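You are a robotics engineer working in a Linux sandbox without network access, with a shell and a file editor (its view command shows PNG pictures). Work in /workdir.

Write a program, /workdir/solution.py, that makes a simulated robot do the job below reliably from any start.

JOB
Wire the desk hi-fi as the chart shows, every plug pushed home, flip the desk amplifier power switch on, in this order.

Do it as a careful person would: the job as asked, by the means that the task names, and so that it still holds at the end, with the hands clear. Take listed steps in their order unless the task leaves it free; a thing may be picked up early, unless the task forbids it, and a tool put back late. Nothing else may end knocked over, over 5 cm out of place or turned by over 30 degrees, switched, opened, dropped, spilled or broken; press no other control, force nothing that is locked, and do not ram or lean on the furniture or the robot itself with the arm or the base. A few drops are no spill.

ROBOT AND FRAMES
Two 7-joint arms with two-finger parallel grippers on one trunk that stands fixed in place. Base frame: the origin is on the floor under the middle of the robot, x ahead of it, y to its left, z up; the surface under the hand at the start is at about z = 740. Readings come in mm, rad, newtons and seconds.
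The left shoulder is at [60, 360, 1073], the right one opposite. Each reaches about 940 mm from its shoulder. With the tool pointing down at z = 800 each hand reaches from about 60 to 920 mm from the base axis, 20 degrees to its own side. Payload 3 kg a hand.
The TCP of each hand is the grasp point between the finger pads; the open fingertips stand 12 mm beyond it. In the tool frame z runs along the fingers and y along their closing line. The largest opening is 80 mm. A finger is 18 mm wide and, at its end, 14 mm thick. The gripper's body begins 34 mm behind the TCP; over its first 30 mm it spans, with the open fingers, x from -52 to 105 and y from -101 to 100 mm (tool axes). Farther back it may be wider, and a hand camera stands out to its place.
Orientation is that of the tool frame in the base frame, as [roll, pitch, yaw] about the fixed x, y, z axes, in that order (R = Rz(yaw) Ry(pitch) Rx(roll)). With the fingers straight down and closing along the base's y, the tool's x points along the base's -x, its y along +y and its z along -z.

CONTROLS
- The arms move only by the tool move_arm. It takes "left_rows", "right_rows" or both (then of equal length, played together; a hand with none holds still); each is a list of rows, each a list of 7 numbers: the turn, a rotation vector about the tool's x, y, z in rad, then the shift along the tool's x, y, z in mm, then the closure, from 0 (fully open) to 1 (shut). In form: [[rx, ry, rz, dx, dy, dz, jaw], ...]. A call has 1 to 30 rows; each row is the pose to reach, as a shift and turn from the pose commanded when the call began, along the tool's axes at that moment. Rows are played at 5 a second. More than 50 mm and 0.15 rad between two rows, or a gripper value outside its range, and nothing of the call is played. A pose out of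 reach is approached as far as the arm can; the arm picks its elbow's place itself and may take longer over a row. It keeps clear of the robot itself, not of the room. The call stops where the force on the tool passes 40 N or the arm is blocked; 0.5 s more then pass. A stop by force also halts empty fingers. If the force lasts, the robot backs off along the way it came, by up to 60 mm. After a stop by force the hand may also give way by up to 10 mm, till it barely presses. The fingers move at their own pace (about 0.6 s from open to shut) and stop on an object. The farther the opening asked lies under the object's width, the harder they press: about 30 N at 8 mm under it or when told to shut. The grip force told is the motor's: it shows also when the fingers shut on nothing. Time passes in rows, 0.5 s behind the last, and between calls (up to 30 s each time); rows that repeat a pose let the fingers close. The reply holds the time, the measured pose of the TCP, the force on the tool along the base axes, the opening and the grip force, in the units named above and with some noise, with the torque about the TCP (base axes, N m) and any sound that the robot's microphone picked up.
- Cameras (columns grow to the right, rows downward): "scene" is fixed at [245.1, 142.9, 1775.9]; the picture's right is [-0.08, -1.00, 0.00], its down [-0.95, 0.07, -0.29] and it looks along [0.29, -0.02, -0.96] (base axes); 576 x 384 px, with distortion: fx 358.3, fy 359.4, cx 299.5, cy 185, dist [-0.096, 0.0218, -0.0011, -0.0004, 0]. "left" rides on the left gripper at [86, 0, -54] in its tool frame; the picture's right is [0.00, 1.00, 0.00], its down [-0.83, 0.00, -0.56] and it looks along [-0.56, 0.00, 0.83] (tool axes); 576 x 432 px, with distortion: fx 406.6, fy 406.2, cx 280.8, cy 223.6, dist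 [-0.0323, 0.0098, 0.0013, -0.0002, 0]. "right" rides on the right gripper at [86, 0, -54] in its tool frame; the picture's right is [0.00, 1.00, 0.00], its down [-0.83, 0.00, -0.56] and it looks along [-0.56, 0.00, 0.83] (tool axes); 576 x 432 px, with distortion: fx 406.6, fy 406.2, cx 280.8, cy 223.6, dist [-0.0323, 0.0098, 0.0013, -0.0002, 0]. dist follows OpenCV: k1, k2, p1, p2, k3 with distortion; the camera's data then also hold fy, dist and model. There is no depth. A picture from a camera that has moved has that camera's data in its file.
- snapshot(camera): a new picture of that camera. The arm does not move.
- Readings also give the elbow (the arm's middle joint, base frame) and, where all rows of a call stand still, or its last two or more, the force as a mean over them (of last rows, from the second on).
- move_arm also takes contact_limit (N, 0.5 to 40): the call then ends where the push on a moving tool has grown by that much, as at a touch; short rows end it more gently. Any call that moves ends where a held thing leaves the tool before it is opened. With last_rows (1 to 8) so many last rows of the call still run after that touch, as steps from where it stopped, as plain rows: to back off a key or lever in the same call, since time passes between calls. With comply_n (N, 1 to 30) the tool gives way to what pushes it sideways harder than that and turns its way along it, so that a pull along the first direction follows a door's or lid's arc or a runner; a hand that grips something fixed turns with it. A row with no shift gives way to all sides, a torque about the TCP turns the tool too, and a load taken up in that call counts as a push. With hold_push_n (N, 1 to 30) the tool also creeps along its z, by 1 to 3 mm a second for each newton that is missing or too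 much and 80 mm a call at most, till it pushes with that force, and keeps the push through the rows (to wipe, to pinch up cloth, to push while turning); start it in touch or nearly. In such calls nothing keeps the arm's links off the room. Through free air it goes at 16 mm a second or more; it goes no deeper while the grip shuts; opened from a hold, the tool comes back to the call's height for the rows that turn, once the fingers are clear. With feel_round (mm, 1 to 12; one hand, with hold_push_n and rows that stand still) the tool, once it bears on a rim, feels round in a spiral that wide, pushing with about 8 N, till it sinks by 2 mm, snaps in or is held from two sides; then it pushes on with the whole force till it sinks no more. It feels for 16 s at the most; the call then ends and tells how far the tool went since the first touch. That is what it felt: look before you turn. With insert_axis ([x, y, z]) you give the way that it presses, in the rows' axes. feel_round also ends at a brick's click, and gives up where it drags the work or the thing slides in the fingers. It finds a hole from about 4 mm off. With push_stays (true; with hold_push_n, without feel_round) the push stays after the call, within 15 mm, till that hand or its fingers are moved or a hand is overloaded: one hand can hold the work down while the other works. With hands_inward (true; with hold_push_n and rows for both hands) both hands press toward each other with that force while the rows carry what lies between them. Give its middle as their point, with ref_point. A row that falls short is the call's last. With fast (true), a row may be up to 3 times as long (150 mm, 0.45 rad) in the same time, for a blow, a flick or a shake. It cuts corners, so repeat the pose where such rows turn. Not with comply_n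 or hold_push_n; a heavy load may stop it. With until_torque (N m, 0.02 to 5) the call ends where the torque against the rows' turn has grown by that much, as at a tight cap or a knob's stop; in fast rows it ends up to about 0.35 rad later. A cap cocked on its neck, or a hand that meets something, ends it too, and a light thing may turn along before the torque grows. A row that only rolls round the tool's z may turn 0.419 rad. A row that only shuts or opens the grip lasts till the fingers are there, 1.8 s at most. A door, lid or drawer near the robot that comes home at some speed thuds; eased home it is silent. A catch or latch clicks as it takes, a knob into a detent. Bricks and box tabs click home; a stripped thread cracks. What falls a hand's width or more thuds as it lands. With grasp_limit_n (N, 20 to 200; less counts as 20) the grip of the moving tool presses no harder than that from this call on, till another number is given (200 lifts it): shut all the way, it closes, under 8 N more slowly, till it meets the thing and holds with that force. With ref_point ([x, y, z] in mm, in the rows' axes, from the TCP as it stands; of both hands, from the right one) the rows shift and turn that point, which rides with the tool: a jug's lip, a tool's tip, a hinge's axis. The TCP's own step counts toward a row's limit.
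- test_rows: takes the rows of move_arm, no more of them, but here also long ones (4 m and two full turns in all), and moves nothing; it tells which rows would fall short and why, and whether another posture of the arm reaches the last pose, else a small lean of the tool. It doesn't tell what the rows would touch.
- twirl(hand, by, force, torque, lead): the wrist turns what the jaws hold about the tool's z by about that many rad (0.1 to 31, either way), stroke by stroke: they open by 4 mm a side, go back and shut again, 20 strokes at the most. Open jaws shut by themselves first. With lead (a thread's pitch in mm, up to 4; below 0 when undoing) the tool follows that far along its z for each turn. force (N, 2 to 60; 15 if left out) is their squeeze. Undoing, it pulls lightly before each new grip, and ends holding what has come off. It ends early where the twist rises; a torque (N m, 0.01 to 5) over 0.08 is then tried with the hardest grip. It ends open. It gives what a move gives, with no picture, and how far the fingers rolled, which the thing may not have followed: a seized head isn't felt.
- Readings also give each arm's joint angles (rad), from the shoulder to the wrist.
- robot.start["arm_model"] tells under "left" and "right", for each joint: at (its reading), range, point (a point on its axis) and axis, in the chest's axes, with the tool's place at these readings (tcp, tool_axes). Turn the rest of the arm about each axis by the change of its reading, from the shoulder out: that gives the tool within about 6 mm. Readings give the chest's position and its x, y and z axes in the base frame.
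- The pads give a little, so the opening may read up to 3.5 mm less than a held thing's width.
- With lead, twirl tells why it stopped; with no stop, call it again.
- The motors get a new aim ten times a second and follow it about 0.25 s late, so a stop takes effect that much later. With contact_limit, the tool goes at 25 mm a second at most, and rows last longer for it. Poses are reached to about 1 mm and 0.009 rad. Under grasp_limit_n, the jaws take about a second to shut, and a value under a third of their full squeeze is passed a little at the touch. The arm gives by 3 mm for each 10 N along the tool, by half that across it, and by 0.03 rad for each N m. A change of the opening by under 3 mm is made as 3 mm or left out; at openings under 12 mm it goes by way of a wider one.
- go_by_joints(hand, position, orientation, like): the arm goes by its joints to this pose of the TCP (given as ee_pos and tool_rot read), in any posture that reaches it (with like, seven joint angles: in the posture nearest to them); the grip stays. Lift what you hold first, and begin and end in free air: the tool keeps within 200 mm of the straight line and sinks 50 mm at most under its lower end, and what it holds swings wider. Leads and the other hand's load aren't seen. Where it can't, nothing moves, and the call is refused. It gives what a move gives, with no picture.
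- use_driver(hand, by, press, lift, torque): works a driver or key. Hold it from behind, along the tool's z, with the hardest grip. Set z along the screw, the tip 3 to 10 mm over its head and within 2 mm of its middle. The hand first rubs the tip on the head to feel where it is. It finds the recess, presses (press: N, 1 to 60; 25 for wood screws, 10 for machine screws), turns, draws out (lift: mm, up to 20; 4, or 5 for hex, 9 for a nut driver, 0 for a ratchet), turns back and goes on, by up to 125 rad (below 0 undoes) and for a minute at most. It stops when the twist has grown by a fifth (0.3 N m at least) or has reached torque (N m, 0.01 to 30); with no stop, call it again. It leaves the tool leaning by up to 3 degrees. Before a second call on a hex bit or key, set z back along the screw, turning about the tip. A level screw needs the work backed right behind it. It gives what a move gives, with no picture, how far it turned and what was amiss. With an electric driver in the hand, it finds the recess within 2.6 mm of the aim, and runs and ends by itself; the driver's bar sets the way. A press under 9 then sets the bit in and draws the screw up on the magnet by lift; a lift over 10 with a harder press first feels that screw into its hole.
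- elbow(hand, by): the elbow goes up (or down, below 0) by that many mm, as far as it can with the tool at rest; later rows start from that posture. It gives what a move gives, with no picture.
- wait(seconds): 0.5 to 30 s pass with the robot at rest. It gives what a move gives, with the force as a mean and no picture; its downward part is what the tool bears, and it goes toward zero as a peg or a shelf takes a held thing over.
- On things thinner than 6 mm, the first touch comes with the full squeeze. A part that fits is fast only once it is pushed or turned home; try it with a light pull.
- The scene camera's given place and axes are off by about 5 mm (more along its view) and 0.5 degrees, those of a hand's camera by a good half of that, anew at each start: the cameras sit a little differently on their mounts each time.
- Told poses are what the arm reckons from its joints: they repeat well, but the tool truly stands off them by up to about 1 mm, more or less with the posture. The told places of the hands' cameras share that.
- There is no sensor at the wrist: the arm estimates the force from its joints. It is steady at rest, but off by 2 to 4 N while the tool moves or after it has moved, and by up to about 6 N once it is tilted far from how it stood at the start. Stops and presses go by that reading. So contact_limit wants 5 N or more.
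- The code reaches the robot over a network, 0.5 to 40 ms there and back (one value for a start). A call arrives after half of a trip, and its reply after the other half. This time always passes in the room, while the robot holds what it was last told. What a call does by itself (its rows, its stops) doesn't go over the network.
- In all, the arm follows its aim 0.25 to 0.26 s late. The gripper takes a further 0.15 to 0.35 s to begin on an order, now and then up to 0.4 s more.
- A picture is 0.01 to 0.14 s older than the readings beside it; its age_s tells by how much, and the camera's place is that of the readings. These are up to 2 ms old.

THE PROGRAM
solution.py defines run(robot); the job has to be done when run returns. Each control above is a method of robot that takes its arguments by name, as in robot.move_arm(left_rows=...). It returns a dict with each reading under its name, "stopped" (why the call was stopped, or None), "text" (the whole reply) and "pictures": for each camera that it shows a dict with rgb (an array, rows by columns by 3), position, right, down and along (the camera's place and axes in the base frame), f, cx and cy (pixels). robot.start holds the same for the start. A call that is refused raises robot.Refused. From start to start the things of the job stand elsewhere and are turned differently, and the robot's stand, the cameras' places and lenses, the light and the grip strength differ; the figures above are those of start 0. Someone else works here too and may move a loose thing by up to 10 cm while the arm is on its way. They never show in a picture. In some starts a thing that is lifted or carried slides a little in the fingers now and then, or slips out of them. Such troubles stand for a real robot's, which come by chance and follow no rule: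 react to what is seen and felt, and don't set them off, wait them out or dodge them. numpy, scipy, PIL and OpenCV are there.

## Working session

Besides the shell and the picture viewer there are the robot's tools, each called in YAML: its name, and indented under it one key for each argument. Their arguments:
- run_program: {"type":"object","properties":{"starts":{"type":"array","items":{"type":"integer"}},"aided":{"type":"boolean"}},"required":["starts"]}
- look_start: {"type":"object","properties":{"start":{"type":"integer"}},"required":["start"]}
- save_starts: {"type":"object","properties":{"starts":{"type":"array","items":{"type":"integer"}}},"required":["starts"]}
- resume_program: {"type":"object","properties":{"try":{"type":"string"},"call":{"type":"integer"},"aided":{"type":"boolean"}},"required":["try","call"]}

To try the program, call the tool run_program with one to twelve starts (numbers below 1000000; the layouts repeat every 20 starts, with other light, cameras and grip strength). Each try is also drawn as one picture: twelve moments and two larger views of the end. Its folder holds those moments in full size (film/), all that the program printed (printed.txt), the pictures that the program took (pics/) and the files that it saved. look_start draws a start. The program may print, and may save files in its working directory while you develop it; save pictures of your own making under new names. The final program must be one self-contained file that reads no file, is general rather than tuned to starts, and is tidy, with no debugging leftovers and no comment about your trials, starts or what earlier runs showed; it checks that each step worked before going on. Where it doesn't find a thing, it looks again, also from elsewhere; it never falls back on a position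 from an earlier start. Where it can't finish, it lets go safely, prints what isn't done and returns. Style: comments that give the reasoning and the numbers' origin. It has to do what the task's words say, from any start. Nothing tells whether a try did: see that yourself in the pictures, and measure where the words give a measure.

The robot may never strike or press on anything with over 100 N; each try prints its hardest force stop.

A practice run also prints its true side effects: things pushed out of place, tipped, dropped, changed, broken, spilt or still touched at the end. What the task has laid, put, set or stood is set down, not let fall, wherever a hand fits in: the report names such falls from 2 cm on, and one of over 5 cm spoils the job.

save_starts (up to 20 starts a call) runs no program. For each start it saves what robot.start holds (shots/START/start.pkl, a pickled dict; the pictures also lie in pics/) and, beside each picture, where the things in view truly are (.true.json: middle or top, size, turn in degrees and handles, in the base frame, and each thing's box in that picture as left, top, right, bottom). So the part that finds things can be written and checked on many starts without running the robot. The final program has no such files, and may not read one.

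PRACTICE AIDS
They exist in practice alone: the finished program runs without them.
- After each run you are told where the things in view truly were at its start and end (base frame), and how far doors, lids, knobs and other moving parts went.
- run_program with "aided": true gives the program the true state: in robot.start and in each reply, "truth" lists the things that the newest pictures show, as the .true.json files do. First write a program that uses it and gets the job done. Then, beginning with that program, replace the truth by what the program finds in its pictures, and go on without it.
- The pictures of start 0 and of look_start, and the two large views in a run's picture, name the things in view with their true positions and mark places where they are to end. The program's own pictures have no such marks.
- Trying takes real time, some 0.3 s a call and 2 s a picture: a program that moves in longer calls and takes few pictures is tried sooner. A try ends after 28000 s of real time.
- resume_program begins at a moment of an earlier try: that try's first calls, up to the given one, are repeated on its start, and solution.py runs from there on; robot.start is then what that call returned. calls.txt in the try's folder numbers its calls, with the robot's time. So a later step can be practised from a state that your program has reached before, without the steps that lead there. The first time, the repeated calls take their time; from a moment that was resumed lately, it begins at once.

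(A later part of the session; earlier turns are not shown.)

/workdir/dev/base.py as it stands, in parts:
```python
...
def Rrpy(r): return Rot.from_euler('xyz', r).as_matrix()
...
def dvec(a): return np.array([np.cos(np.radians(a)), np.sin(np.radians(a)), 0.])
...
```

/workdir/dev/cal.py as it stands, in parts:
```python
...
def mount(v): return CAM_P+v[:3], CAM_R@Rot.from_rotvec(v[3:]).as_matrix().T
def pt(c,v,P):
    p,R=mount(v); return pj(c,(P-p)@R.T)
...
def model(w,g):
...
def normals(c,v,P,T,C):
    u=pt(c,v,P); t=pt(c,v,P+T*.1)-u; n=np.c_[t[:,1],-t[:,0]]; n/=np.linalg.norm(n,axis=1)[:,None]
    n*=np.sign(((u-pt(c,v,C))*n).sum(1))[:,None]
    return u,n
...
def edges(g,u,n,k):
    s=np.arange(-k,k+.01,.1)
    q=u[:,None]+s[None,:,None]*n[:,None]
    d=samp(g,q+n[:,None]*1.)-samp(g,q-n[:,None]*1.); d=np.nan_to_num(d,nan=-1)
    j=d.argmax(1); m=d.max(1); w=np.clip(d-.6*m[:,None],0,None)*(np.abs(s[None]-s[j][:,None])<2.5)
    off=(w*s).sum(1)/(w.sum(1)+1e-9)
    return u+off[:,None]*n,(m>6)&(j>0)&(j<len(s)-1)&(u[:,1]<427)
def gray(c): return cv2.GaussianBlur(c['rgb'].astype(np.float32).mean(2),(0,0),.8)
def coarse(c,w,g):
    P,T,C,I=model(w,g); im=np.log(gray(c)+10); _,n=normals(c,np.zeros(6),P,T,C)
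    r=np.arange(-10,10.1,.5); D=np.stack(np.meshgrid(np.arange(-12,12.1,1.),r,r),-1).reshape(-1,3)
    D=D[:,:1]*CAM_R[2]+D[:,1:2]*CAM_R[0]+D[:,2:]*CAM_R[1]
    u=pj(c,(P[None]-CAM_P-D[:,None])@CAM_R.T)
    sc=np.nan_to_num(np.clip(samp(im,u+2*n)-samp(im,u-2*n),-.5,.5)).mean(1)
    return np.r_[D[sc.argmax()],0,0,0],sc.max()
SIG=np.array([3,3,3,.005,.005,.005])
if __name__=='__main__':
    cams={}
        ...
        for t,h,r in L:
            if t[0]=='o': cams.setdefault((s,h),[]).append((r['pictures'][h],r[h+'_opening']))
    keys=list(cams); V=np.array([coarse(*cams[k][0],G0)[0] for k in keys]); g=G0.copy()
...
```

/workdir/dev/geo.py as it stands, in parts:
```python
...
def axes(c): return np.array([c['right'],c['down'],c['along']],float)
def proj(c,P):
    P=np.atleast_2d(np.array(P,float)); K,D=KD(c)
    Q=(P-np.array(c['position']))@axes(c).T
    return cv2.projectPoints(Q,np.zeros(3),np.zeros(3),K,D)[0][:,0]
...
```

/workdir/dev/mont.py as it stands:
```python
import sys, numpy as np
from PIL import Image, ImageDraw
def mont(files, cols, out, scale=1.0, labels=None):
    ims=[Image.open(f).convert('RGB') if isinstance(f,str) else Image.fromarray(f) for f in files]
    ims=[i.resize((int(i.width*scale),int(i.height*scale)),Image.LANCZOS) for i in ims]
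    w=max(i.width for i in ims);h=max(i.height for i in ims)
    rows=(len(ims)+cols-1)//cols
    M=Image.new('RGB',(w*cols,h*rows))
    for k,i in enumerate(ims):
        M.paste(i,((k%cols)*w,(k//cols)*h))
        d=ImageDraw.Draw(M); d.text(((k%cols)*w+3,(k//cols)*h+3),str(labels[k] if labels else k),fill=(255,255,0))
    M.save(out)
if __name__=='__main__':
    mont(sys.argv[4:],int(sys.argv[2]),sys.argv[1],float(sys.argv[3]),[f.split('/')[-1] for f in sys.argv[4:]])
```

```bash
cd /workdir; df -h . | tail -1; ls runs/006_start0/pics/*.png runs/007_start0/pics/*.png | tr '\n' ' '; python3 - <<'E'
import sys; sys.path.insert(0,'dev')
from base import *; from geo import *
import glob
for s in (0,1,2,3,7,13):
    st=pickle.load(open(f'shots/{s}/start.pkl','rb'))
    for h in('left','right'):
        c=st['pictures'][h]; R0=Rrpy(st[h+'_tool_rot'])
        print(s,h,(R0.T@(c['position']-np.array(st[h+'_ee_pos']))).round(1),(axes(c)@R0)[2].round(3),c['f'],c['cx'],c['cy'],c['dist'][:2])
for r in ('006','007'):
    L=pickle.load(open(f'runs/{r}_start0/log.pkl','rb')); print([t for t,h,x in L])
E
```

```text
/dev/vda        252G  1.8G   80G   3% /
runs/006_start0/pics/000_left.png runs/006_start0/pics/000_right.png runs/006_start0/pics/000_scene.png runs/006_start0/pics/017_right.png runs/006_start0/pics/034_right.png runs/006_start0/pics/050_right.png runs/006_start0/pics/067_right.png runs/006_start0/pics/081_right.png runs/006_start0/pics/087_right.png runs/006_start0/pics/092_right.png runs/006_start0/pics/110_right.png runs/006_start0/pics/125_right.png runs/006_start0/pics/132_right.png runs/006_start0/pics/138_right.png runs/006_start0/pics/147_right.png runs/006_start0/pics/150_right.png runs/006_start0/pics/152_right.png runs/007_start0/pics/000_left.png runs/007_start0/pics/000_right.png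 runs/007_start0/pics/000_scene.png runs/007_start0/pics/172_right.png runs/007_start0/pics/174_right.png runs/007_start0/pics/178_right.png runs/007_start0/pics/180_right.png runs/007_start0/pics/185_right.png runs/007_start0/pics/195_right.png runs/007_start0/pics/200_right.png runs/007_start0/pics/210_right.png runs/007_start0/pics/215_right.png runs/007_start0/pics/217_right.png runs/007_start0/pics/219_right.png runs/007_start0/pics/221_right.png 0 left [ 85.5   0.3 -53.4] [-0.563 -0.001  0.827] 406.6 280.8 223.6 [-0.0323  0.0098]
0 right [ 86.8   0.1 -54.4] [-0.563 -0.001  0.827] 406.6 280.8 223.6 [-0.0323  0.0098]
1 left [ 85.6  -0.8 -53.3] [-0.562  0.001  0.827] 406.6 280.8 223.6 [-0.0323  0.0098]
1 right [ 86.2   0.8 -54.1] [-0.562  0.002  0.827] 406.6 280.8 223.6 [-0.0323  0.0098]
2 left [ 85.4   0.2 -53.5] [-0.562  0.001  0.827] 406.6 280.8 223.6 [-0.0323  0.0098]
2 right [ 86.8  -0.3 -54.5] [-0.563  0.002  0.827] 406.6 280.8 223.6 [-0.0323  0.0098]
3 left [ 86.5  -0.6 -53.4] [-0.563  0.     0.826] 406.6 280.8 223.6 [-0.0323  0.0098]
3 right [ 85.6   0.4 -54.6] [-0.563  0.001  0.827] 406.6 280.8 223.6 [-0.0323  0.0098]
7 left [ 85.5  -0.5 -53.5] [-0.562 -0.     0.827] 406.6 280.8 223.6 [-0.0323  0.0098]
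7 right [ 86.6   0.5 -54.5] [-0.561 -0.     0.827] 406.6 280.8 223.6 [-0.0323  0.0098]
13 left [ 86.7  -1.  -53.6] [-0.563  0.002  0.827] 406.6 280.8 223.6 [-0.0323  0.0098]
13 right [ 85.5   0.4 -54.3] [-0.563  0.003  0.827] 406.6 280.8 223.6 [-0.0323  0.0098]
['', '', '', '', '', '', '', '', '', '', '', '', '', '']
['grip', 'lift', 'pre', 'in', 'top', 'grip', 'top', 'grip', 'top', 'amp', 'amp', 'amp']
```

```bash
cd /workdir; python3 dev/mont.py view/a.png 3 1.0 runs/006_start0/pics/{017,034,081,150}_right.png runs/007_start0/pics/{172,174,178,180,217}_right.png
```

```text
(no output)
```

View /workdir/view/a.png

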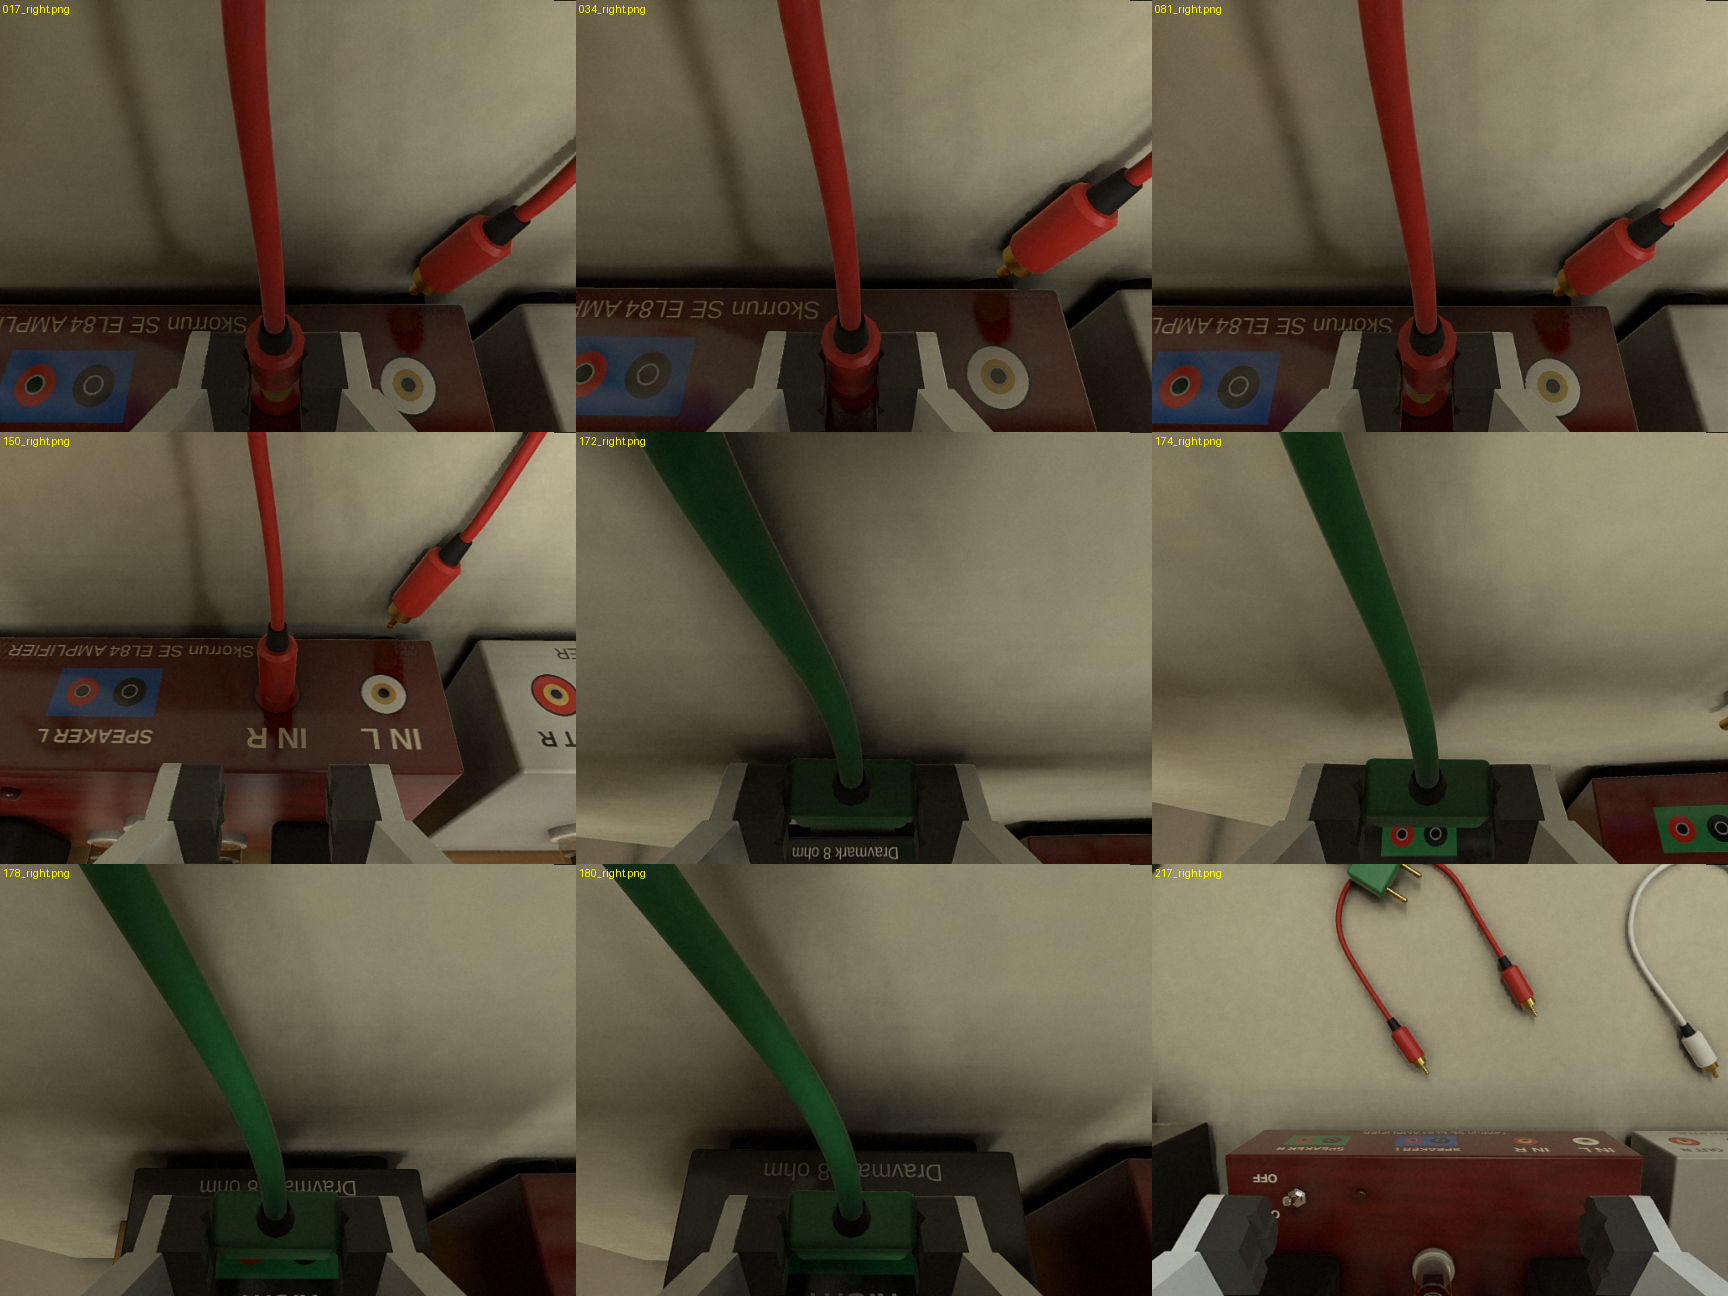

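```bash
cd /workdir; cat > dev/stats.py <<'E'
import sys; sys.path.insert(0,'dev')
from cal import *
import glob, json
def load(s):
    L=pickle.load(open(f'runs/008_start{s}/log.pkl','rb')); return L
def fix(c,r,h,v):
    R=CAM_R.T@axes(c); R=R.T   # tool axes from told camera (nominal mount)
    R=Rrpy(r[h+'_tool_rot']); p=np.array(r[h+'_ee_pos'])
    mp,mR=mount(v); ax=mR@R.T
    return {**c,'position':p+R@mp,'right':ax[0],'down':ax[1],'along':ax[2]}
g=np.array([6.3,11.71,9.38,9.43,8.03,8.08,12.56,-9.32,0.26])
def calib(c,w):
    v=coarse(c,w,g)[0]; P,T,C,I=model(w,g)
    for k in (4,2,2):
        u,n=normals(c,v,P,T,C); e,ok=edges(gray(c),u,n,k)
        r=least_squares(lambda v:np.r_[(((pt(c,v,P)-e)*n).sum(1))[ok]/.3,v/SIG],v,loss='soft_l1',x_scale=SIG); v=r.x
    return v,np.median(np.abs(r.fun[:-6]))*.3,ok.mean()
if __name__=='__main__':
  rows={}
  for s in range(102,111):
    L=load(s); V={}
    for t,h,r in L:
        if t=='cal': V[h],e,ok=calib(r['pictures'][h],r[h+'_opening']); print(s,h,V[h][:3].round(1),np.degrees(V[h][3:]).round(2),round(e,2),ok)
    for t,h,r in L:
        if t not in('top','cal'): continue
        c=fix(r['pictures'][h],r,h,V[h]); im=cv2.GaussianBlur(c['rgb'].astype(np.float32),(0,0),1.)
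        lg=np.log(im+4); ch=np.stack([lg[...,0]-lg[...,1],lg[...,2]-lg[...,1],lg.mean(2)],-1)
        ref=np.median(ch[:300].reshape(-1,3),0); loc=np.log(cv2.medianBlur(c['rgb'],91).astype(np.float32)+4).mean(2)
        f=ch-ref; f[...,2]=ch[...,2]-loc
        rows.setdefault('deskref',[]).append(ref)
        for T in r['truth']:
            if 'plug' not in T['name']: continue
            d=dvec(T['yaw']+90); e=dvec(T['yaw']+180); C=np.array(T['centre']); ph='phono' in T['name']
            for nm,P in [(T['name'],C-2*d),('relief',C-(20 if ph else 23)*d),('brass',C+14*d if ph else C+20*d+9.5*e),('beside',C+e*(11 if ph else 21))]:
                u=proj(c,P)[0]
                if 10<u[0]<566 and 10<u[1]<300: rows.setdefault(nm,[]).append(f[int(round(u[1])),int(round(u[0]))])
  for k,v in rows.items():
    v=np.array(v); print(k.ljust(20),len(v),*[np.percentile(v[:,i],[2,25,50,75,98]).round(2) for i in range(3)])
E
python3 dev/stats.py
```

```text
102 left [-2.3  0.2  2.2] [ 0.02  0.44 -0.03] 0.11 0.6097560975609756
102 right [ 0.2 -0.1  2. ] [-0.1  -0.21 -0.  ] 0.13 0.6219512195121951
103 left [-0.8  2.1  1.2] [-0.26  0.14  0.03] 0.08 0.6585365853658537
103 right [-1.9 -1.9 -2.6] [ 0.03 -0.09 -0.15] 0.13 0.7439024390243902
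104 left [-2.8 -1.3 -0.2] [ 0.37 -0.45 -0.16] 0.13 0.7439024390243902
104 right [-2.2 -0.1  5. ] [-0.13 -0.01 -0.24] 0.16 0.5609756097560976
105 left [2.3 1.8 1.5] [ 0.09 -0.21 -0.08] 0.1 0.5975609756097561
105 right [-3.9  0.3  4.3] [-0.32 -0.42 -0.01] 0.1 0.6463414634146342
106 left [-0.4 -2.3  0.1] [-0.07  0.02  0.05] 0.11 0.6097560975609756
106 right [-2.3  3.2  0.7] [-0.16 -0.23  0.02] 0.09 0.7073170731707317
107 left [ 1.  -1.2  2.5] [-0.06  0.1  -0.1 ] 0.11 0.5853658536585366
107 right [-3.4 -1.6  3.4] [ 0.24 -0.23  0.36] 0.13 0.6219512195121951
108 left [ 4.8 -3.8 -5.7] [-0.17 -1.26 -0.08] 0.21 0.926829268292683
108 right [ 2.5 -2.4 -4.2] [-0.1  -0.12  0.25] 0.1 0.7317073170731707
109 left [-1.4 -1.9 -0.1] [-0.13  0.37 -0.12] 0.11 0.6829268292682927
109 right [ 0.7 -4.9  1.5] [-0.    0.09 -0.25] 0.13 0.5975609756097561
110 left [ 0.5 -0.5 -4.5] [ 0.3  -0.61 -0.32] 0.25 1.0
110 right [-0.1 -0.4  2.5] [-0.33 -0.49 -0.13] 0.15 0.6341463414634146
deskref              54 [0.08 0.1  0.12 0.14 0.16] [-0.3  -0.27 -0.25 -0.23 -0.18] [4.41 4.7  4.85 4.96 5.06]
relief               151 [-0.17 -0.04 -0.02  0.01  0.13] [-0.09  0.07  0.1   0.13  0.41] [-1.66 -1.43 -1.33 -1.27 -1.05]
orange phono plug    37 [0.47 0.51 0.54 0.57 0.6 ] [-1.02 -0.91 -0.63 -0.51 -0.4 ] [-0.65 -0.54 -0.46 -0.36 -0.29]
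brass                133 [0.03 0.14 0.17 0.21 0.34] [-0.86 -0.67 -0.55 -0.44 -0.19] [-0.86 -0.7  -0.55 -0.36  0.05]
beside               151 [-0.1  -0.01  0.    0.01  0.07] [-0.07  0.    0.01  0.02  0.08] [-0.69 -0.24 -0.12 -0.08  0.03]
white phono plug     24 [-0.04 -0.04 -0.04 -0.03 -0.03] [0.09 0.1  0.11 0.11 0.12] [0.12 0.2  0.23 0.24 0.29]
blue banana plug     35 [-0.5  -0.47 -0.41 -0.35 -0.24] [0.54 0.64 0.68 0.71 0.74] [-0.53 -0.49 -0.44 -0.38 -0.11]
red phono plug       29 [0.75 1.02 1.11 1.16 1.24] [-0.09 -0.04 -0.    0.04  0.11] [-1.02 -0.82 -0.74 -0.67 -0.45]
green banana plug    21 [-0.76 -0.74 -0.7  -0.64 -0.47] [-0.42 -0.36 -0.31 -0.27 -0.14] [-0.68 -0.62 -0.57 -0.53 -0.34]
```

```bash
cd /workdir; cat > /tmp/a.py <<'E'
import sys; sys.path.insert(0,'dev')
from stats import *
from mont import mont
out=[]
for s,hh in ((108,'left'),(110,'left'),(104,'right'),(109,'right')):
    for t,h,r in load(s):
        if t=='cal' and h==hh:
            c=r['pictures'][h]; w=r[h+'_opening']; v=calib(c,w)[0]; P,T,C,I=model(w,g); u=pt(c,v,P)
            im=(255*(c['rgb']/255.)**.6).astype(np.uint8); k=4
            im=cv2.resize(im,None,fx=k,fy=k,interpolation=cv2.INTER_CUBIC)
            for q,i in zip(u,I): cv2.circle(im,tuple(int(x) for x in (q+.5)*k),2,[(255,0,0),(0,255,0),(0,0,255),(255,255,0),(255,0,255),(0,255,255),(255,255,255)][i],-1)
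            out.append(np.hstack([im[300*k:,0:170*k],im[300*k:,-170*k:]]))
mont(out,1,'view/a.png',.9)
E
python3 /tmp/a.py
```

```text
(no output)
```

View /workdir/view/a.png

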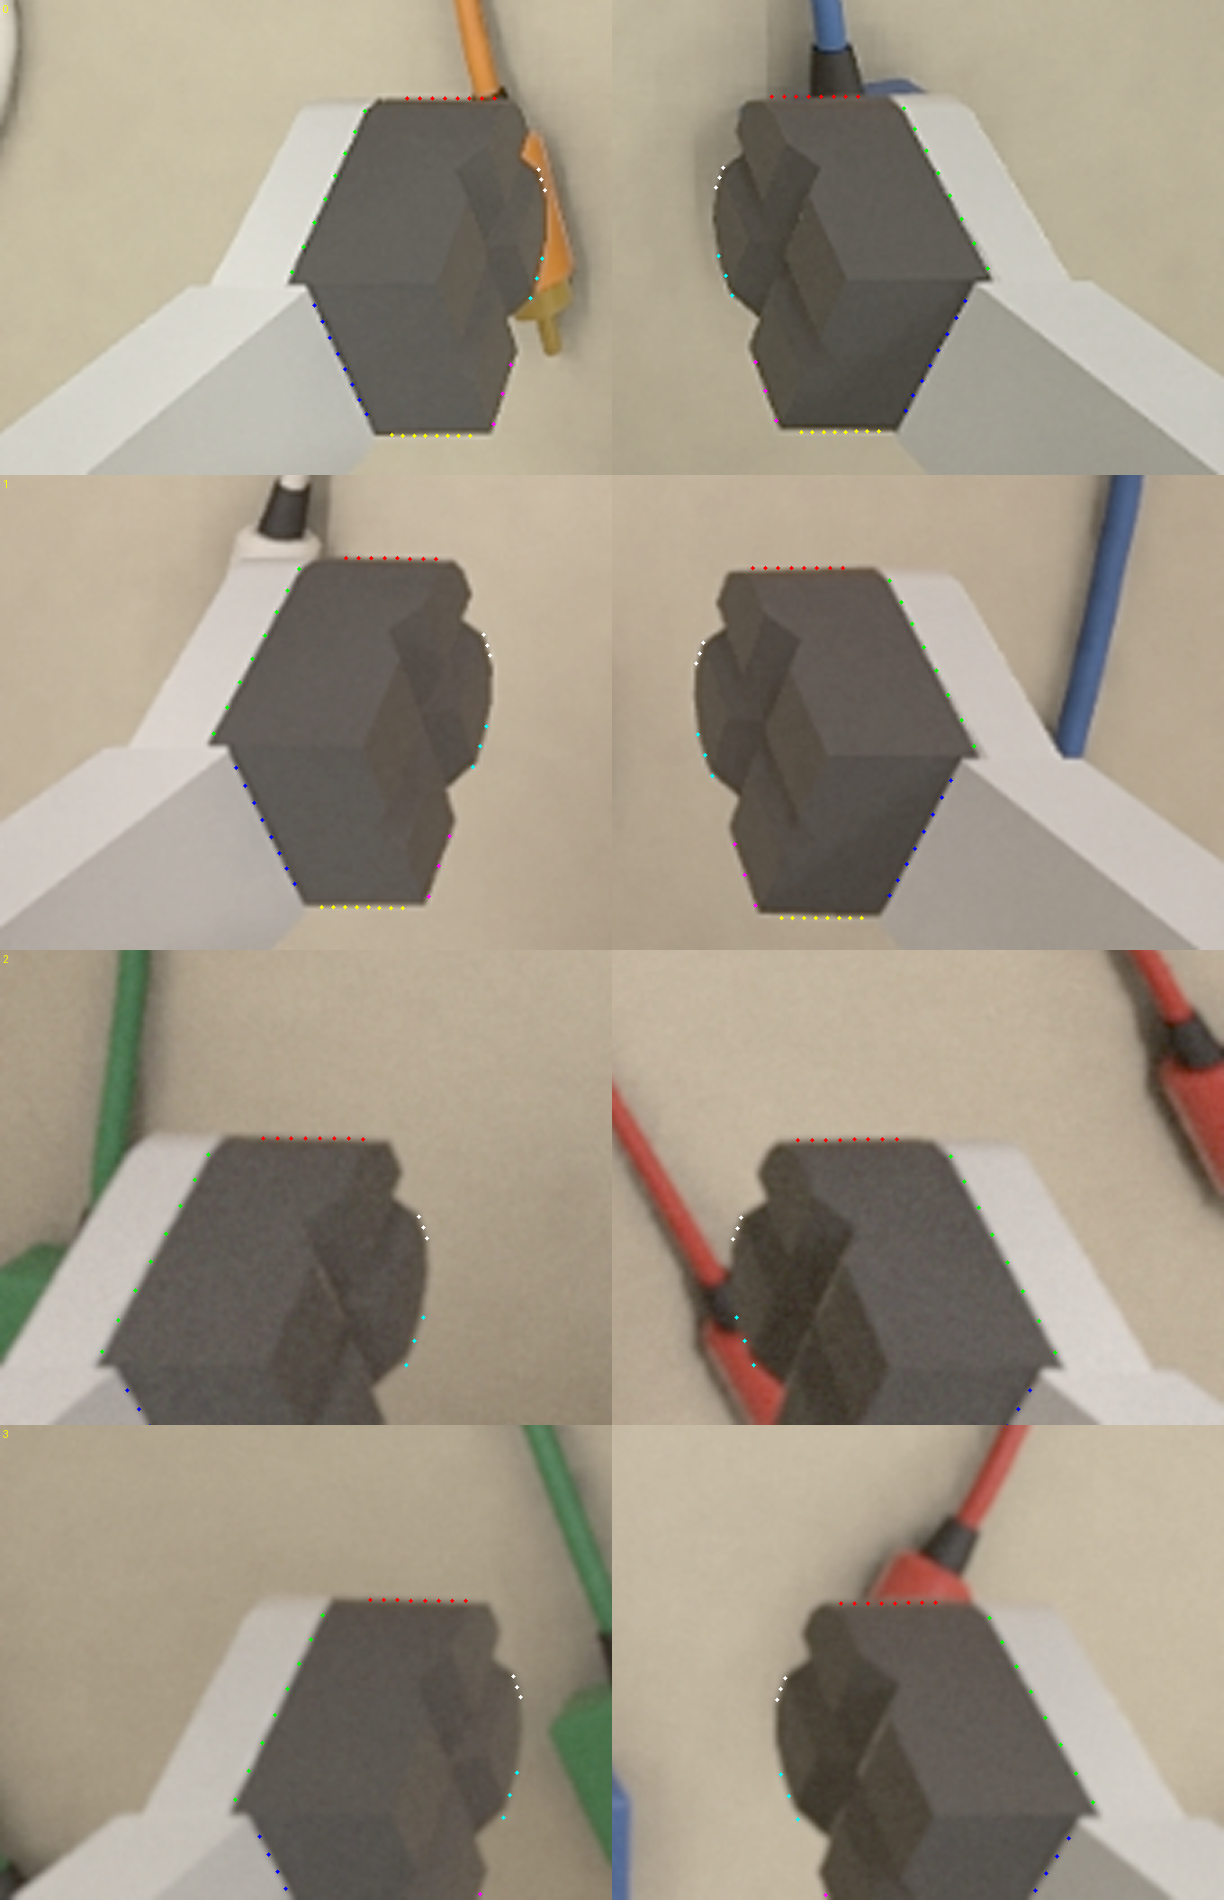

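```bash
cd /workdir; cat > /tmp/a.py <<'E'
import sys; sys.path.insert(0,'dev')
from stats import *
SOCK={'desk amplifier':[(105,'white'),(63,'red'),(-5,'blue'),(-80,'green')],'desk converter':[(42.5,'orange'),(-3.5,'white'),(-46,'red')],'desk disc player':[(-35,'orange')],'left desk speaker':[(0,'blue')],'right desk speaker':[(0,'green')]}
rows={}
for s in range(102,111):
    L=load(s); V={}
    T={x['name']:x for t,h,r in L for x in r['truth']}
    print(s,[(n[-9:],T[n]['centre'][:2],T[n]['yaw']+90) if n in T else None for n in SOCK])
    for t,h,r in L:
        if t=='cal': V[h]=calib(r['pictures'][h],r[h+'_opening'])[0]
    for t,h,r in L:
        if t not in('survey',): continue
        c=fix(r['pictures'][h],r,h,V[h]); im=cv2.GaussianBlur(c['rgb'].astype(np.float32),(0,0),.7)
        lg=np.log(im+4); ch=np.stack([lg[...,0]-lg[...,1],lg[...,2]-lg[...,1],lg.mean(2)],-1)
        f=ch-np.median(ch[:150].reshape(-1,3),0)
        for n,ss in SOCK.items():
            if n not in T: continue
            d=dvec(T[n]['yaw']+90); e=dvec(T[n]['yaw']+180); O=np.array(T[n]['centre'])-75*d; O[2]=776.3
            for o,k in ss:
                if k in('blue','green'): G={k:[(0,8),(0,-8),(0,0),(18.5,8),(-18.5,8),(18.5,-8),(-18.5,-8)],'rdisc':[(-9.5+a,b) for a,b in((4.5,0),(-4.5,0),(0,4.5),(0,-4.5))],'kdisc':[(9.5+a,b) for a,b in((4.5,0),(-4.5,0),(0,4.5),(0,-4.5))],'face':[(26,0),(-26,0),(0,-15),(15,-15),(-15,-15)]}
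                else: G={k:[(6.7,0),(-6.7,0),(0,6.7),(0,-6.7)],'gold':[(3.6,0),(-3.6,0),(0,3.6),(0,-3.6)],'hole':[(0,0)],'face':[(14,0),(-14,0),(0,-14)]}
                for nm,q in G.items():
                    u=proj(c,[O+(o+a)*e+[0,0,b] for a,b in q])
                    if (u[:,0]>3).all() and (u[:,0]<572).all() and (u[:,1]<320).all() and (u[:,1]>3).all():
                        rows.setdefault(nm+' '+(n[-9:] if nm in('face','white','blue','green') else ''),[]).append(f[u[:,1].round().astype(int),u[:,0].round().astype(int)].mean(0))
for k,v in sorted(rows.items()):
    v=np.array(v); print(k.ljust(20),len(v),*[np.percentile(v[:,i],[5,50,95]).round(2) for i in range(3)])
E
python3 /tmp/a.py; python3 -c "
import json,glob
for f in glob.glob('/workdir/shots/3/pics/*scene.true.json'): print([(t['name'],t['centre']) for t in json.load(open(f))] if isinstance(json.load(open(f)),list) else json.load(open(f)).keys())"
```

```text
102 [('amplifier', [810.0, -44.0], -1.0), None, None, ('k speaker', [807.0, 497.0], 5.0), ('k speaker', [795.0, -268.0], -2.0)]
103 [None, ('converter', [724.0, 30.0], 0.0), ('sc player', [710.0, 198.0], 2.0), ('k speaker', [712.0, 353.0], 1.0), ('k speaker', [704.0, -416.0], -3.0)]
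104 [None, None, ('sc player', [674.0, 245.0], 0.0), ('k speaker', [665.0, 399.0], 0.0), ('k speaker', [652.0, -347.0], 0.0)]
105 [('amplifier', [711.0, -40.0], -2.0), ('converter', [708.0, 181.0], 1.0), ('sc player', [714.0, 351.0], -2.0), ('k speaker', [714.0, 503.0], 0.0), ('k speaker', [709.0, -265.0], -5.0)]
106 [('amplifier', [767.0, -90.0], 1.0), ('converter', [774.0, 130.0], 0.0), ('sc player', [773.0, 294.0], 1.0), ('k speaker', [757.0, 445.0], -2.0), ('k speaker', [766.0, -304.0], -10.0)]
107 [None, None, ('sc player', [724.0, 245.0], 0.0), ('k speaker', [699.0, 401.0], 6.0), ('k speaker', [705.0, -370.0], -6.0)]
108 [('amplifier', [750.0, -187.0], 0.0), None, None, ('k speaker', [759.0, 365.0], 9.0), ('k speaker', [763.0, -395.0], -1.0)]
109 [None, None, ('sc player', [824.0, 345.0], 0.0), ('k speaker', [824.0, 495.0], 0.0), ('k speaker', [802.0, -270.0], -5.0)]
110 [('amplifier', [712.0, -150.0], -4.0), ('converter', [724.0, 80.0], 0.0), ('sc player', [724.0, 245.0], 0.0), ('k speaker', [721.0, 396.0], 3.0), ('k speaker', [724.0, -359.0], -1.0)]
blue amplifier       5 [-0.35 -0.21 -0.12] [0.54 0.61 0.69] [-0.76 -0.64 -0.45]
blue k speaker       9 [-0.37 -0.3  -0.13] [0.32 0.57 0.6 ] [-1.1  -0.88 -0.47]
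face amplifier       26 [0.38 0.5  0.58] [-0.13 -0.03  0.04] [-1.27 -1.   -0.76]
face converter       19 [-0.04 -0.02 -0.01] [0.05 0.07 0.09] [-0.22 -0.05  0.12]
face k speaker       18 [-0.33 -0.01  0.04] [-0.15 -0.02  0.36] [-1.55 -1.32 -0.69]
face sc player       7 [-0.13 -0.03 -0.01] [0.07 0.09 0.1 ] [-0.9  -0.73 -0.48]
gold                 44 [-0.    0.28  0.48] [-0.48 -0.22 -0.02] [-0.68 -0.34  0.07]
green amplifier      5 [-0.54 -0.48 -0.34] [-0.39 -0.31 -0.27] [-1.08 -0.9  -0.62]
green k speaker      9 [-0.6  -0.53 -0.22] [-0.39 -0.32 -0.21] [-1.13 -1.05 -0.76]
hole                 45 [0.03 0.22 0.38] [-0.58 -0.36 -0.03] [-1.03 -0.47 -0.07]
kdisc                29 [-0.44 -0.24 -0.1 ] [-0.26  0.26  0.56] [-1.4  -1.06 -0.43]
orange               13 [0.12 0.36 0.42] [-0.54 -0.42 -0.14] [-0.77 -0.44 -0.23]
rdisc                29 [-0.03  0.46  0.59] [-0.21  0.22  0.51] [-1.02 -0.77 -0.33]
red                  16 [0.27 0.58 0.71] [-0.19 -0.14 -0.06] [-0.8  -0.59 -0.36]
white amplifier      8 [-0.08  0.01  0.09] [0.   0.05 0.13] [-0.21  0.04  0.23]
white converter      7 [-0.02 -0.01  0.01] [-0.    0.03  0.04] [-0.28  0.01  0.16]
dict_keys(['time_s', 'things'])
```

```bash
cd /workdir; cut -c1-260 runs/007_start0/printed.txt | head -60; sed -n '/^def run/,$p' runs/007_start0/solution.py; tail -75 runs/007_start0/calls.txt | cut -c1-170 | grep -n -i "stop\|force" | head
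```

```text
{'stopped': None, 'text': 'every row is in reach', 'every row is in reach': '', 'truth': [{'name': 'orange digital lead', 'centre': [509.0, 333.0, 743.0], 'corners': [[471.0, 358.0, 742.0], [497.0, 289.0, 742.0], [582.0, 307.0, 747.0], [547.0, 401.0, 747.0]], 
left 560 ['every row is i', 'every row is i', 'every row is i', 'every row is i', 'every row is i', 'every row is i', 'every row is i', 'every row is i', 'every row is i', 'every row is i', 'every row is i', 'every row is i']
left 450 ['every row is i', 'every row is i', 'every row is i', 'every row is i', 'every row is i', 'every row is i', 'every row is i', 'every row is i', 'every row is i', 'every row is i', 'every row is i', 'every row is i']
left 350 ['every row is i', 'every row is i', 'every row is i', 'every row is i', 'every row is i', 'every row is i', 'every row is i', 'every row is i', 'every row is i', 'every row is i', 'every row is i', 'every row is i']
left 200 ['every row is i', 'every row is i', 'every row is i', 'every row is i', 'every row is i', 'every row is i', 'every row is i', 'every row is i', 'every row is i', 'every row is i', 'every row is i', 'every row is i']
left 50 ['every row is i', 'every row is i', 'every row is i', 'every row is i', 'every row is i', 'every row is i', 'every row is i', 'every row is i', 'every row is i', 'every row is i', 'every row is i', 'every row is i']
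left -50 ['every row is i', 'every row is i', 'every row is i', 'every row is i', 'every row is i', 'every row is i', 'every row is i', 'every row is i', 'every row is i', 'every row is i', 'every row is i', 'left hand woul']
right -400 ['every row is i', 'every row is i', 'every row is i', 'every row is i', 'every row is i', 'every row is i', 'every row is i', 'every row is i', 'every row is i', 'every row is i', 'every row is i', 'every row is i']
right -300 ['every row is i', 'every row is i', 'every row is i', 'every row is i', 'every row is i', 'every row is i', 'every row is i', 'every row is i', 'every row is i', 'every row is i', 'every row is i', 'every row is i']
right -150 ['every row is i', 'every row is i', 'every row is i', 'every row is i', 'every row is i', 'every row is i', 'every row is i', 'every row is i', 'every row is i', 'every row is i', 'every row is i', 'every row is i']
{'stopped': None, 'text': 'every row is in reach', 'every row is in reach': '', 'truth': [{'name': 'orange digital lead', 'centre': [509.0, 333.0, 743.0], 'corners': [[471.0, 358.0, 742.0], [497.0, 289.0, 742.0], [582.0, 307.0, 747.0], [547.0, 401.0, 747.0]], 
right 0 ['every row is i', 'every row is i', 'every row is i', 'every row is i', 'every row is i', 'every row is i', 'every row is i', 'every row is i', 'every row is i', 'every row is i', 'every row is i', 'every row is i']
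right 120 ['every row is i', 'every row is i', 'every row is i', 'every row is i', 'every row is i', 'every row is i', 'every row is i', 'every row is i', 'every row is i', 'right hand wou', 'right hand wou', 'right hand wou']
   box 27 [623.3, 494.9, 790.2] F [-1.9, -0.6, -0.5] T [-0.1, -0.16, 0.08] open 0.0 23.4 stopped in row 11 (left hand): the force on the tool changed t 9.4
   box 20 [615.7, 494.6, 791.0] F [-2.5, -0.6, -0.5] T [0.04, -0.23, -0.1] open 0.0 23.4 stopped in row 8 (left hand): the force on the tool changed  t 14.0
   body 27 [649.7, 600.0, 789.4] F [-2.0, -2.4, 0.4] T [0.15, -0.15, 0.05] open 0.0 23.3 stopped in row 19 (left hand): the force on the tool changed t 21.2
   body 15 [642.0, 600.4, 789.6] F [-0.9, -1.0, -0.6] T [-0.05, -0.08, 0.06] open 0.0 23.3 stopped in row 16 (left hand): the force on the tool changed t 27.9
   desk 27 [600.2, 559.6, 755.2] F [-2.2, -0.7, 0.7] T [0.3, -0.12, 0.13] open 0.0 23.7 stopped in row 15 (left hand): the force on the tool changed t 33.6
   desk 31 [600.0, 560.2, 755.3] F [0.1, -1.4, -0.1] T [0.22, -0.04, 0.25] open 0.0 23.4 stopped in row 16 (left hand): the force on the tool changed t 38.7
   desk 35 [600.3, 559.8, 755.3] F [-2.1, -1.9, 0.8] T [0.2, 0.01, 0.41] open 0.0 23.6 stopped in row 15 (left hand): the force on the tool changed t 43.7
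   down [504.5, -235.5, 755.6] F [0.9, 0.2, 1.0] T [-0.06, 0.22, 0.1] open 46.0 0.0 None t 51.9
   grip [505.1, -236.4, 755.2] F [0.9, 0.4, 0.4] T [-0.04, 0.38, -0.01] open 31.2 30.0 None t 53.1
      T green banana plug [544.0, -120.0, 747.0] -100.0 90
      T green banana plug [522.0, -240.0, 747.0] -100.0 90
    [505.5, -236.0, 784.8] F [1.0, -0.1, -1.5] T [0.06, 0.35, -0.11] open 31.2 30.0 None t 54.3
      T green banana plug [544.0, -120.0, 747.0] -100.0 90
      T green banana plug [522.0, -239.0, 777.0] -100.0 90
      T green banana plug [548.0, -118.0, 747.0] -72.0 90
      T green banana plug [611.0, -268.0, 776.0] -89.0 90
   feel [615.4, -266.8, 784.7] F [-2.7, -0.2, -2.1] T [-0.13, -0.04, 0.0] open 31.2 29.7 stopped in row 10 (right hand): it sank and bears again, or  t 61.2
      ['the right tool went since the first touch: [11.2, 0.8, 0.5]', 'heard: snap']
      T green banana plug [549.0, -117.0, 747.0] -63.0 90
      T green banana plug [633.0, -267.0, 776.0] -89.0 89
      T right desk speaker [719.0, -266.0, 835.0] -89.0 0
      T blue banana plug [436.0, -99.0, 747.0] -98.0 88
      T green banana plug [549.0, -117.0, 747.0] -63.0 90
      T green banana plug [633.0, -267.0, 776.0] -89.0 90
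   down [533.5, -126.2, 758.7] F [0.3, 0.2, 2.7] T [0.02, 0.11, 0.01] open 47.0 0.0 stopped in row 4 (right hand): the force on the tool changed t 71.7
go right [ 533.  -125.2  755.7] err [-1.2  2.1  2.5] 0.0096 F [-0.5, 3.5, 8.6] open 31.1 None t 73.3 [] q [-0.625, 0.929, 0.888, 2.244, -2.112, 0.475, 1.459]
   grip [531.8, -123.1, 758.2] F [-0.5, 3.5, 8.6] T [0.21, 0.2, -0.06] open 31.1 29.9 None t 73.3
go right [ 533.  -125.2  773.7] err [ 0.8 -1.3 -2.7] 0.011 F [0.2, 0.4, 1.3] open 31.1 None t 74.4 [] q [-0.637, 0.888, 0.904, 2.264, -2.065, 0.473, 1.449]
go right [ 473.  -125.2  756.2] err [-2.1  3.8  4.9] 0.0141 F [-3.3, 4.7, 11.6] open 31.1 None t 77.6 [] q [-0.614, 0.857, 1.0, 2.438, -2.094, 0.796, 2.046]
   laid [470.9, -121.4, 761.1] F [-3.3, 4.7, 11.6] T [0.26, 0.07, 0.12] open 31.1 29.7 None t 77.6
      T green banana plug [490.0, -121.0, 750.0] -89.0 91
      T green banana plug [633.0, -267.0, 776.0] -89.0 90
go right [ 473.  -125.2  756.2] err [ 1.2 -1.7 -1.2] 0.0055 F [-0.8, -1.9, 2.5] open 51.1 stopped in row 1 (right hand): the force on the tool passed its limit at 97 N (the readings are from after the stop); the commanded pose is now the measured one t 78.6 []
      T blue banana plug [436.0, -99.0, 747.0] -98.0 88
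      T green banana plug [495.0, -119.0, 751.0] -43.0 92
      T green banana plug [633.0, -267.0, 776.0] -89.0 90
   down [482.0, -131.9, 759.9] F [1.1, 2.3, -0.2] T [-0.18, 0.06, -0.1] open 46.1 0.1 stopped in row 4 (right hand): the force on the tool changed t 86.8
      ['stops so far: 1, the hardest at 97 N']
   grip [483.0, -132.0, 757.0] F [-0.7, 1.8, 3.8] T [-0.05, 0.11, 0.0] open 31.2 29.2 None t 88.4
      ['stops so far: 1, the hardest at 97 N']
go right [462.7 -82.2 756.2] err [ 1.3 -0.7  5.4] 0.0052 F [2.6, -1.8, 14.5] open 31.2 None t 92.6 [] q [-0.709, 1.211, 1.178, 2.426, -2.131, 1.15, 1.897]
   laid [464.0, -82.9, 761.6] F [2.6, -1.8, 14.5] T [-0.25, 0.36, 0.02] open 31.2 30.2 None t 92.6
      ['stops so far: 1, the hardest at 97 N']
      T green banana plug [482.0, -83.0, 755.0] -89.0 93
      T green banana plug [633.0, -267.0, 776.0] -89.0 90
go right [462.7 -82.2 756.2] err [-0.1 -1.  -0.6] 0.005 F [0.5, 0.7, -1.4] open 56.0 stopped in row 1 (right hand): the force on the tool passed its limit at 45 N (the readings are from after the stop); the commanded pose is now the measured one t 93.6 [] q [-
      T blue banana plug [426.0, -102.0, 748.0] -124.0 87
def run(robot):
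    b = Bot(robot); b.quiet=True; h='left'
    def pos(p): return [float(x) for x in p]
    # reach
    for hand,ys in (('left',(560,450,350,200,50,-50)),('right',(-400,-300,-150,0,120))):
        for y in ys:
            o=[]
            for x in (400,460,520,790):
                for hd in (-35,0,35):
                    p0,R0=b.pose(hand); R=tool(hd,26)
                    rows=[[*pos(Rot.from_matrix(R0.T@R).as_rotvec()),*pos(R0.T@(np.array([x,y,z])-p0)),0.] for z in (850,756)]
                    t=robot.test_rows(**{hand+'_rows':rows})
                    if x==400 and hd==0 and y in(560,0): print(t)
                    o.append(t['text'][:14].replace('\n',' '))
            print(hand,y,o)
    for th in (27,20):
        b.go(h,[580,495,850],tool(0,th),1.); b.go(h,[605,495,790],tool(0,th))
        b.go(h,[640,495,790],tool(0,th),step=2,contact_limit=5); show(b,h,f'box {th}')
        b.go(h,[600,495,790],tool(0,th))
    for th in (27,15):
        b.go(h,[590,600,850],tool(0,th),1.); b.go(h,[615,600,790],tool(0,th))
        b.go(h,[660,600,790],tool(0,th),step=2,contact_limit=5); show(b,h,f'body {th}')
        b.go(h,[590,600,790],tool(0,th))
    for th in (27,31,35):
        b.go(h,[600,560,780],tool(0,th))
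        b.go(h,[600,560,750],tool(0,th),step=2,contact_limit=5); show(b,h,f'desk {th}')
        b.go(h,[600,560,780],tool(0,th))
    b.go(h,[500,450,1000],tool())
    h='right'; th=27
    c = np.array([523,-239,747.]); hd=-10
    g = c + dvec(hd)*(11-29); g[2]=755.7
    b.go(h, g+[0,0,80], tool(hd,th), jaw(46)); b.go(h, g+[0,0,10], tool(hd,th))
    b.go(h, g, tool(hd,th),step=3,contact_limit=6); show(b,h,'down')
    b.go(h, g, tool(hd,th),1.); show(b,h,'grip'); b.snap(h,'grip'); truth(b,'green ban')
    dz=b.pose(h)[0][2]-747
    b.go(h, g+[0,0,29], tool(hd,th), step=10); show(b,h); b.snap(h,'lift'); truth(b,'green ban')
    R=tool(1,th); s=np.array([719,-265.7,776.])-75*dvec(1); t=s-dvec(1)*(29+16+4)+[0,0,dz]; ax=R.T@dvec(1)
    b.go(h,t,R,step=15); b.go(h,t,R); b.snap(h,'pre'); truth(b,'green ban')
    b.last=robot.move_arm(right_rows=[[0,0,0,0,0,0,1]]*10,hold_push_n=27,feel_round=4,insert_axis=pos(ax)); show(b,h,'feel')
    b.snap(h,'in'); truth(b,'green ban'); truth(b,'right desk')
    b.last=robot.move_arm(right_rows=[[0,0,0,0,0,0,jaw(44)]]*3); b.jaw[h]=jaw(44)
    p,R=b.pose(h); b.go(h,p+[-20,0,50],R,step=10); b.go(h,[560,-200,950],tool(0,-30)); b.snap(h,'top'); truth(b,'banana')
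    for off in ([-60,0,0],[-20,50,0]):
        T=[t for t in b.last['truth'] if t['name']=='green banana plug' and t['centre'][2]<760][0]
        hd=T['yaw']+90; g=np.array(T['centre'])+dvec(hd)*(11-29); g[2]=755.7
        b.go(h, g+[-20,0,80], tool(hd,th), jaw(46)); b.go(h, g+[0,0,10], tool(hd,th))
        b.go(h, g, tool(hd,th),step=3,contact_limit=6); show(b,h,'down')
        b.go(h, g, tool(hd,th),1.); show(b,h,'grip')
        b.go(h,g+[0,0,18],tool(hd,th),step=10); b.go(h,g+[0,0,18]+off,tool(0,th),step=10); b.go(h,g+[0,0,.5]+off,tool(0,th),step=5); show(b,h,'laid'); b.snap(h,'grip'); truth(b,'green ban')
        b.go(h,g+[0,0,.5]+off,tool(0,th),jaw(60)); b.go(h,g+[-10,0,80]+off,tool(0,th)); b.go(h,[560,-200,950],tool(0,-30)); b.snap(h,'top'); truth(b,'banana')
    b.go(h,[620,-40,960],tool(0,-25),0.); b.snap(h,'amp')
    b.go(h,[600,-100,880],tool(0,15),0.); b.snap(h,'amp')
    b.go(h,[585,-110,850],tool(30,25),0.); b.snap(h,'amp')
    b.dump()
```

```bash
cd /workdir; cat > /tmp/a.py <<'E'
import sys; sys.path.insert(0,'dev')
from stats import *
for s in (103,108):
  for hh in('left','right'):
    print(s,hh,[ (t[:3],)+tuple((Rrpy(r[h+'_tool_rot']).T@(r['pictures'][h]['position']-np.array(r[h+'_ee_pos']))).round(1).tolist()) for t,h,r in load(s) if h==hh])
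E
python3 /tmp/a.py
```

```text
103 left [('sur', 86.5, 0.6, -53.9), ('cal', 86.0, 0.7, -53.6), ('top', 86.2, 0.8, -53.8), ('top', 86.1, 0.8, -53.9), ('fac', 86.5, 0.4, -53.5), ('fac', 86.7, 1.0, -53.8), ('fac', 86.3, 0.9, -53.6)]
103 right [('sur', 86.2, -0.7, -54.1), ('cal', 86.2, -0.6, -54.5), ('top', 86.2, -0.5, -54.1), ('top', 86.6, -0.1, -54.0), ('fac', 86.0, -0.5, -54.1), ('fac', 86.3, -0.4, -54.3), ('fac', 86.0, -0.6, -54.4)]
108 left [('sur', 87.0, 0.3, -52.7), ('cal', 86.5, 0.4, -52.2), ('top', 86.0, 0.3, -52.5), ('top', 86.3, 0.2, -52.6), ('fac', 87.0, 0.6, -53.0), ('fac', 86.3, 0.2, -52.8), ('fac', 86.8, 0.3, -53.1)]
108 right [('sur', 85.4, -0.7, -54.4), ('cal', 85.7, -0.6, -54.8), ('top', 85.8, -0.4, -54.7), ('top', 85.7, -0.7, -55.0), ('fac', 85.4, -0.4, -54.3), ('fac', 85.4, -1.0, -54.1), ('fac', 85.7, -0.8, -54.1)]
```

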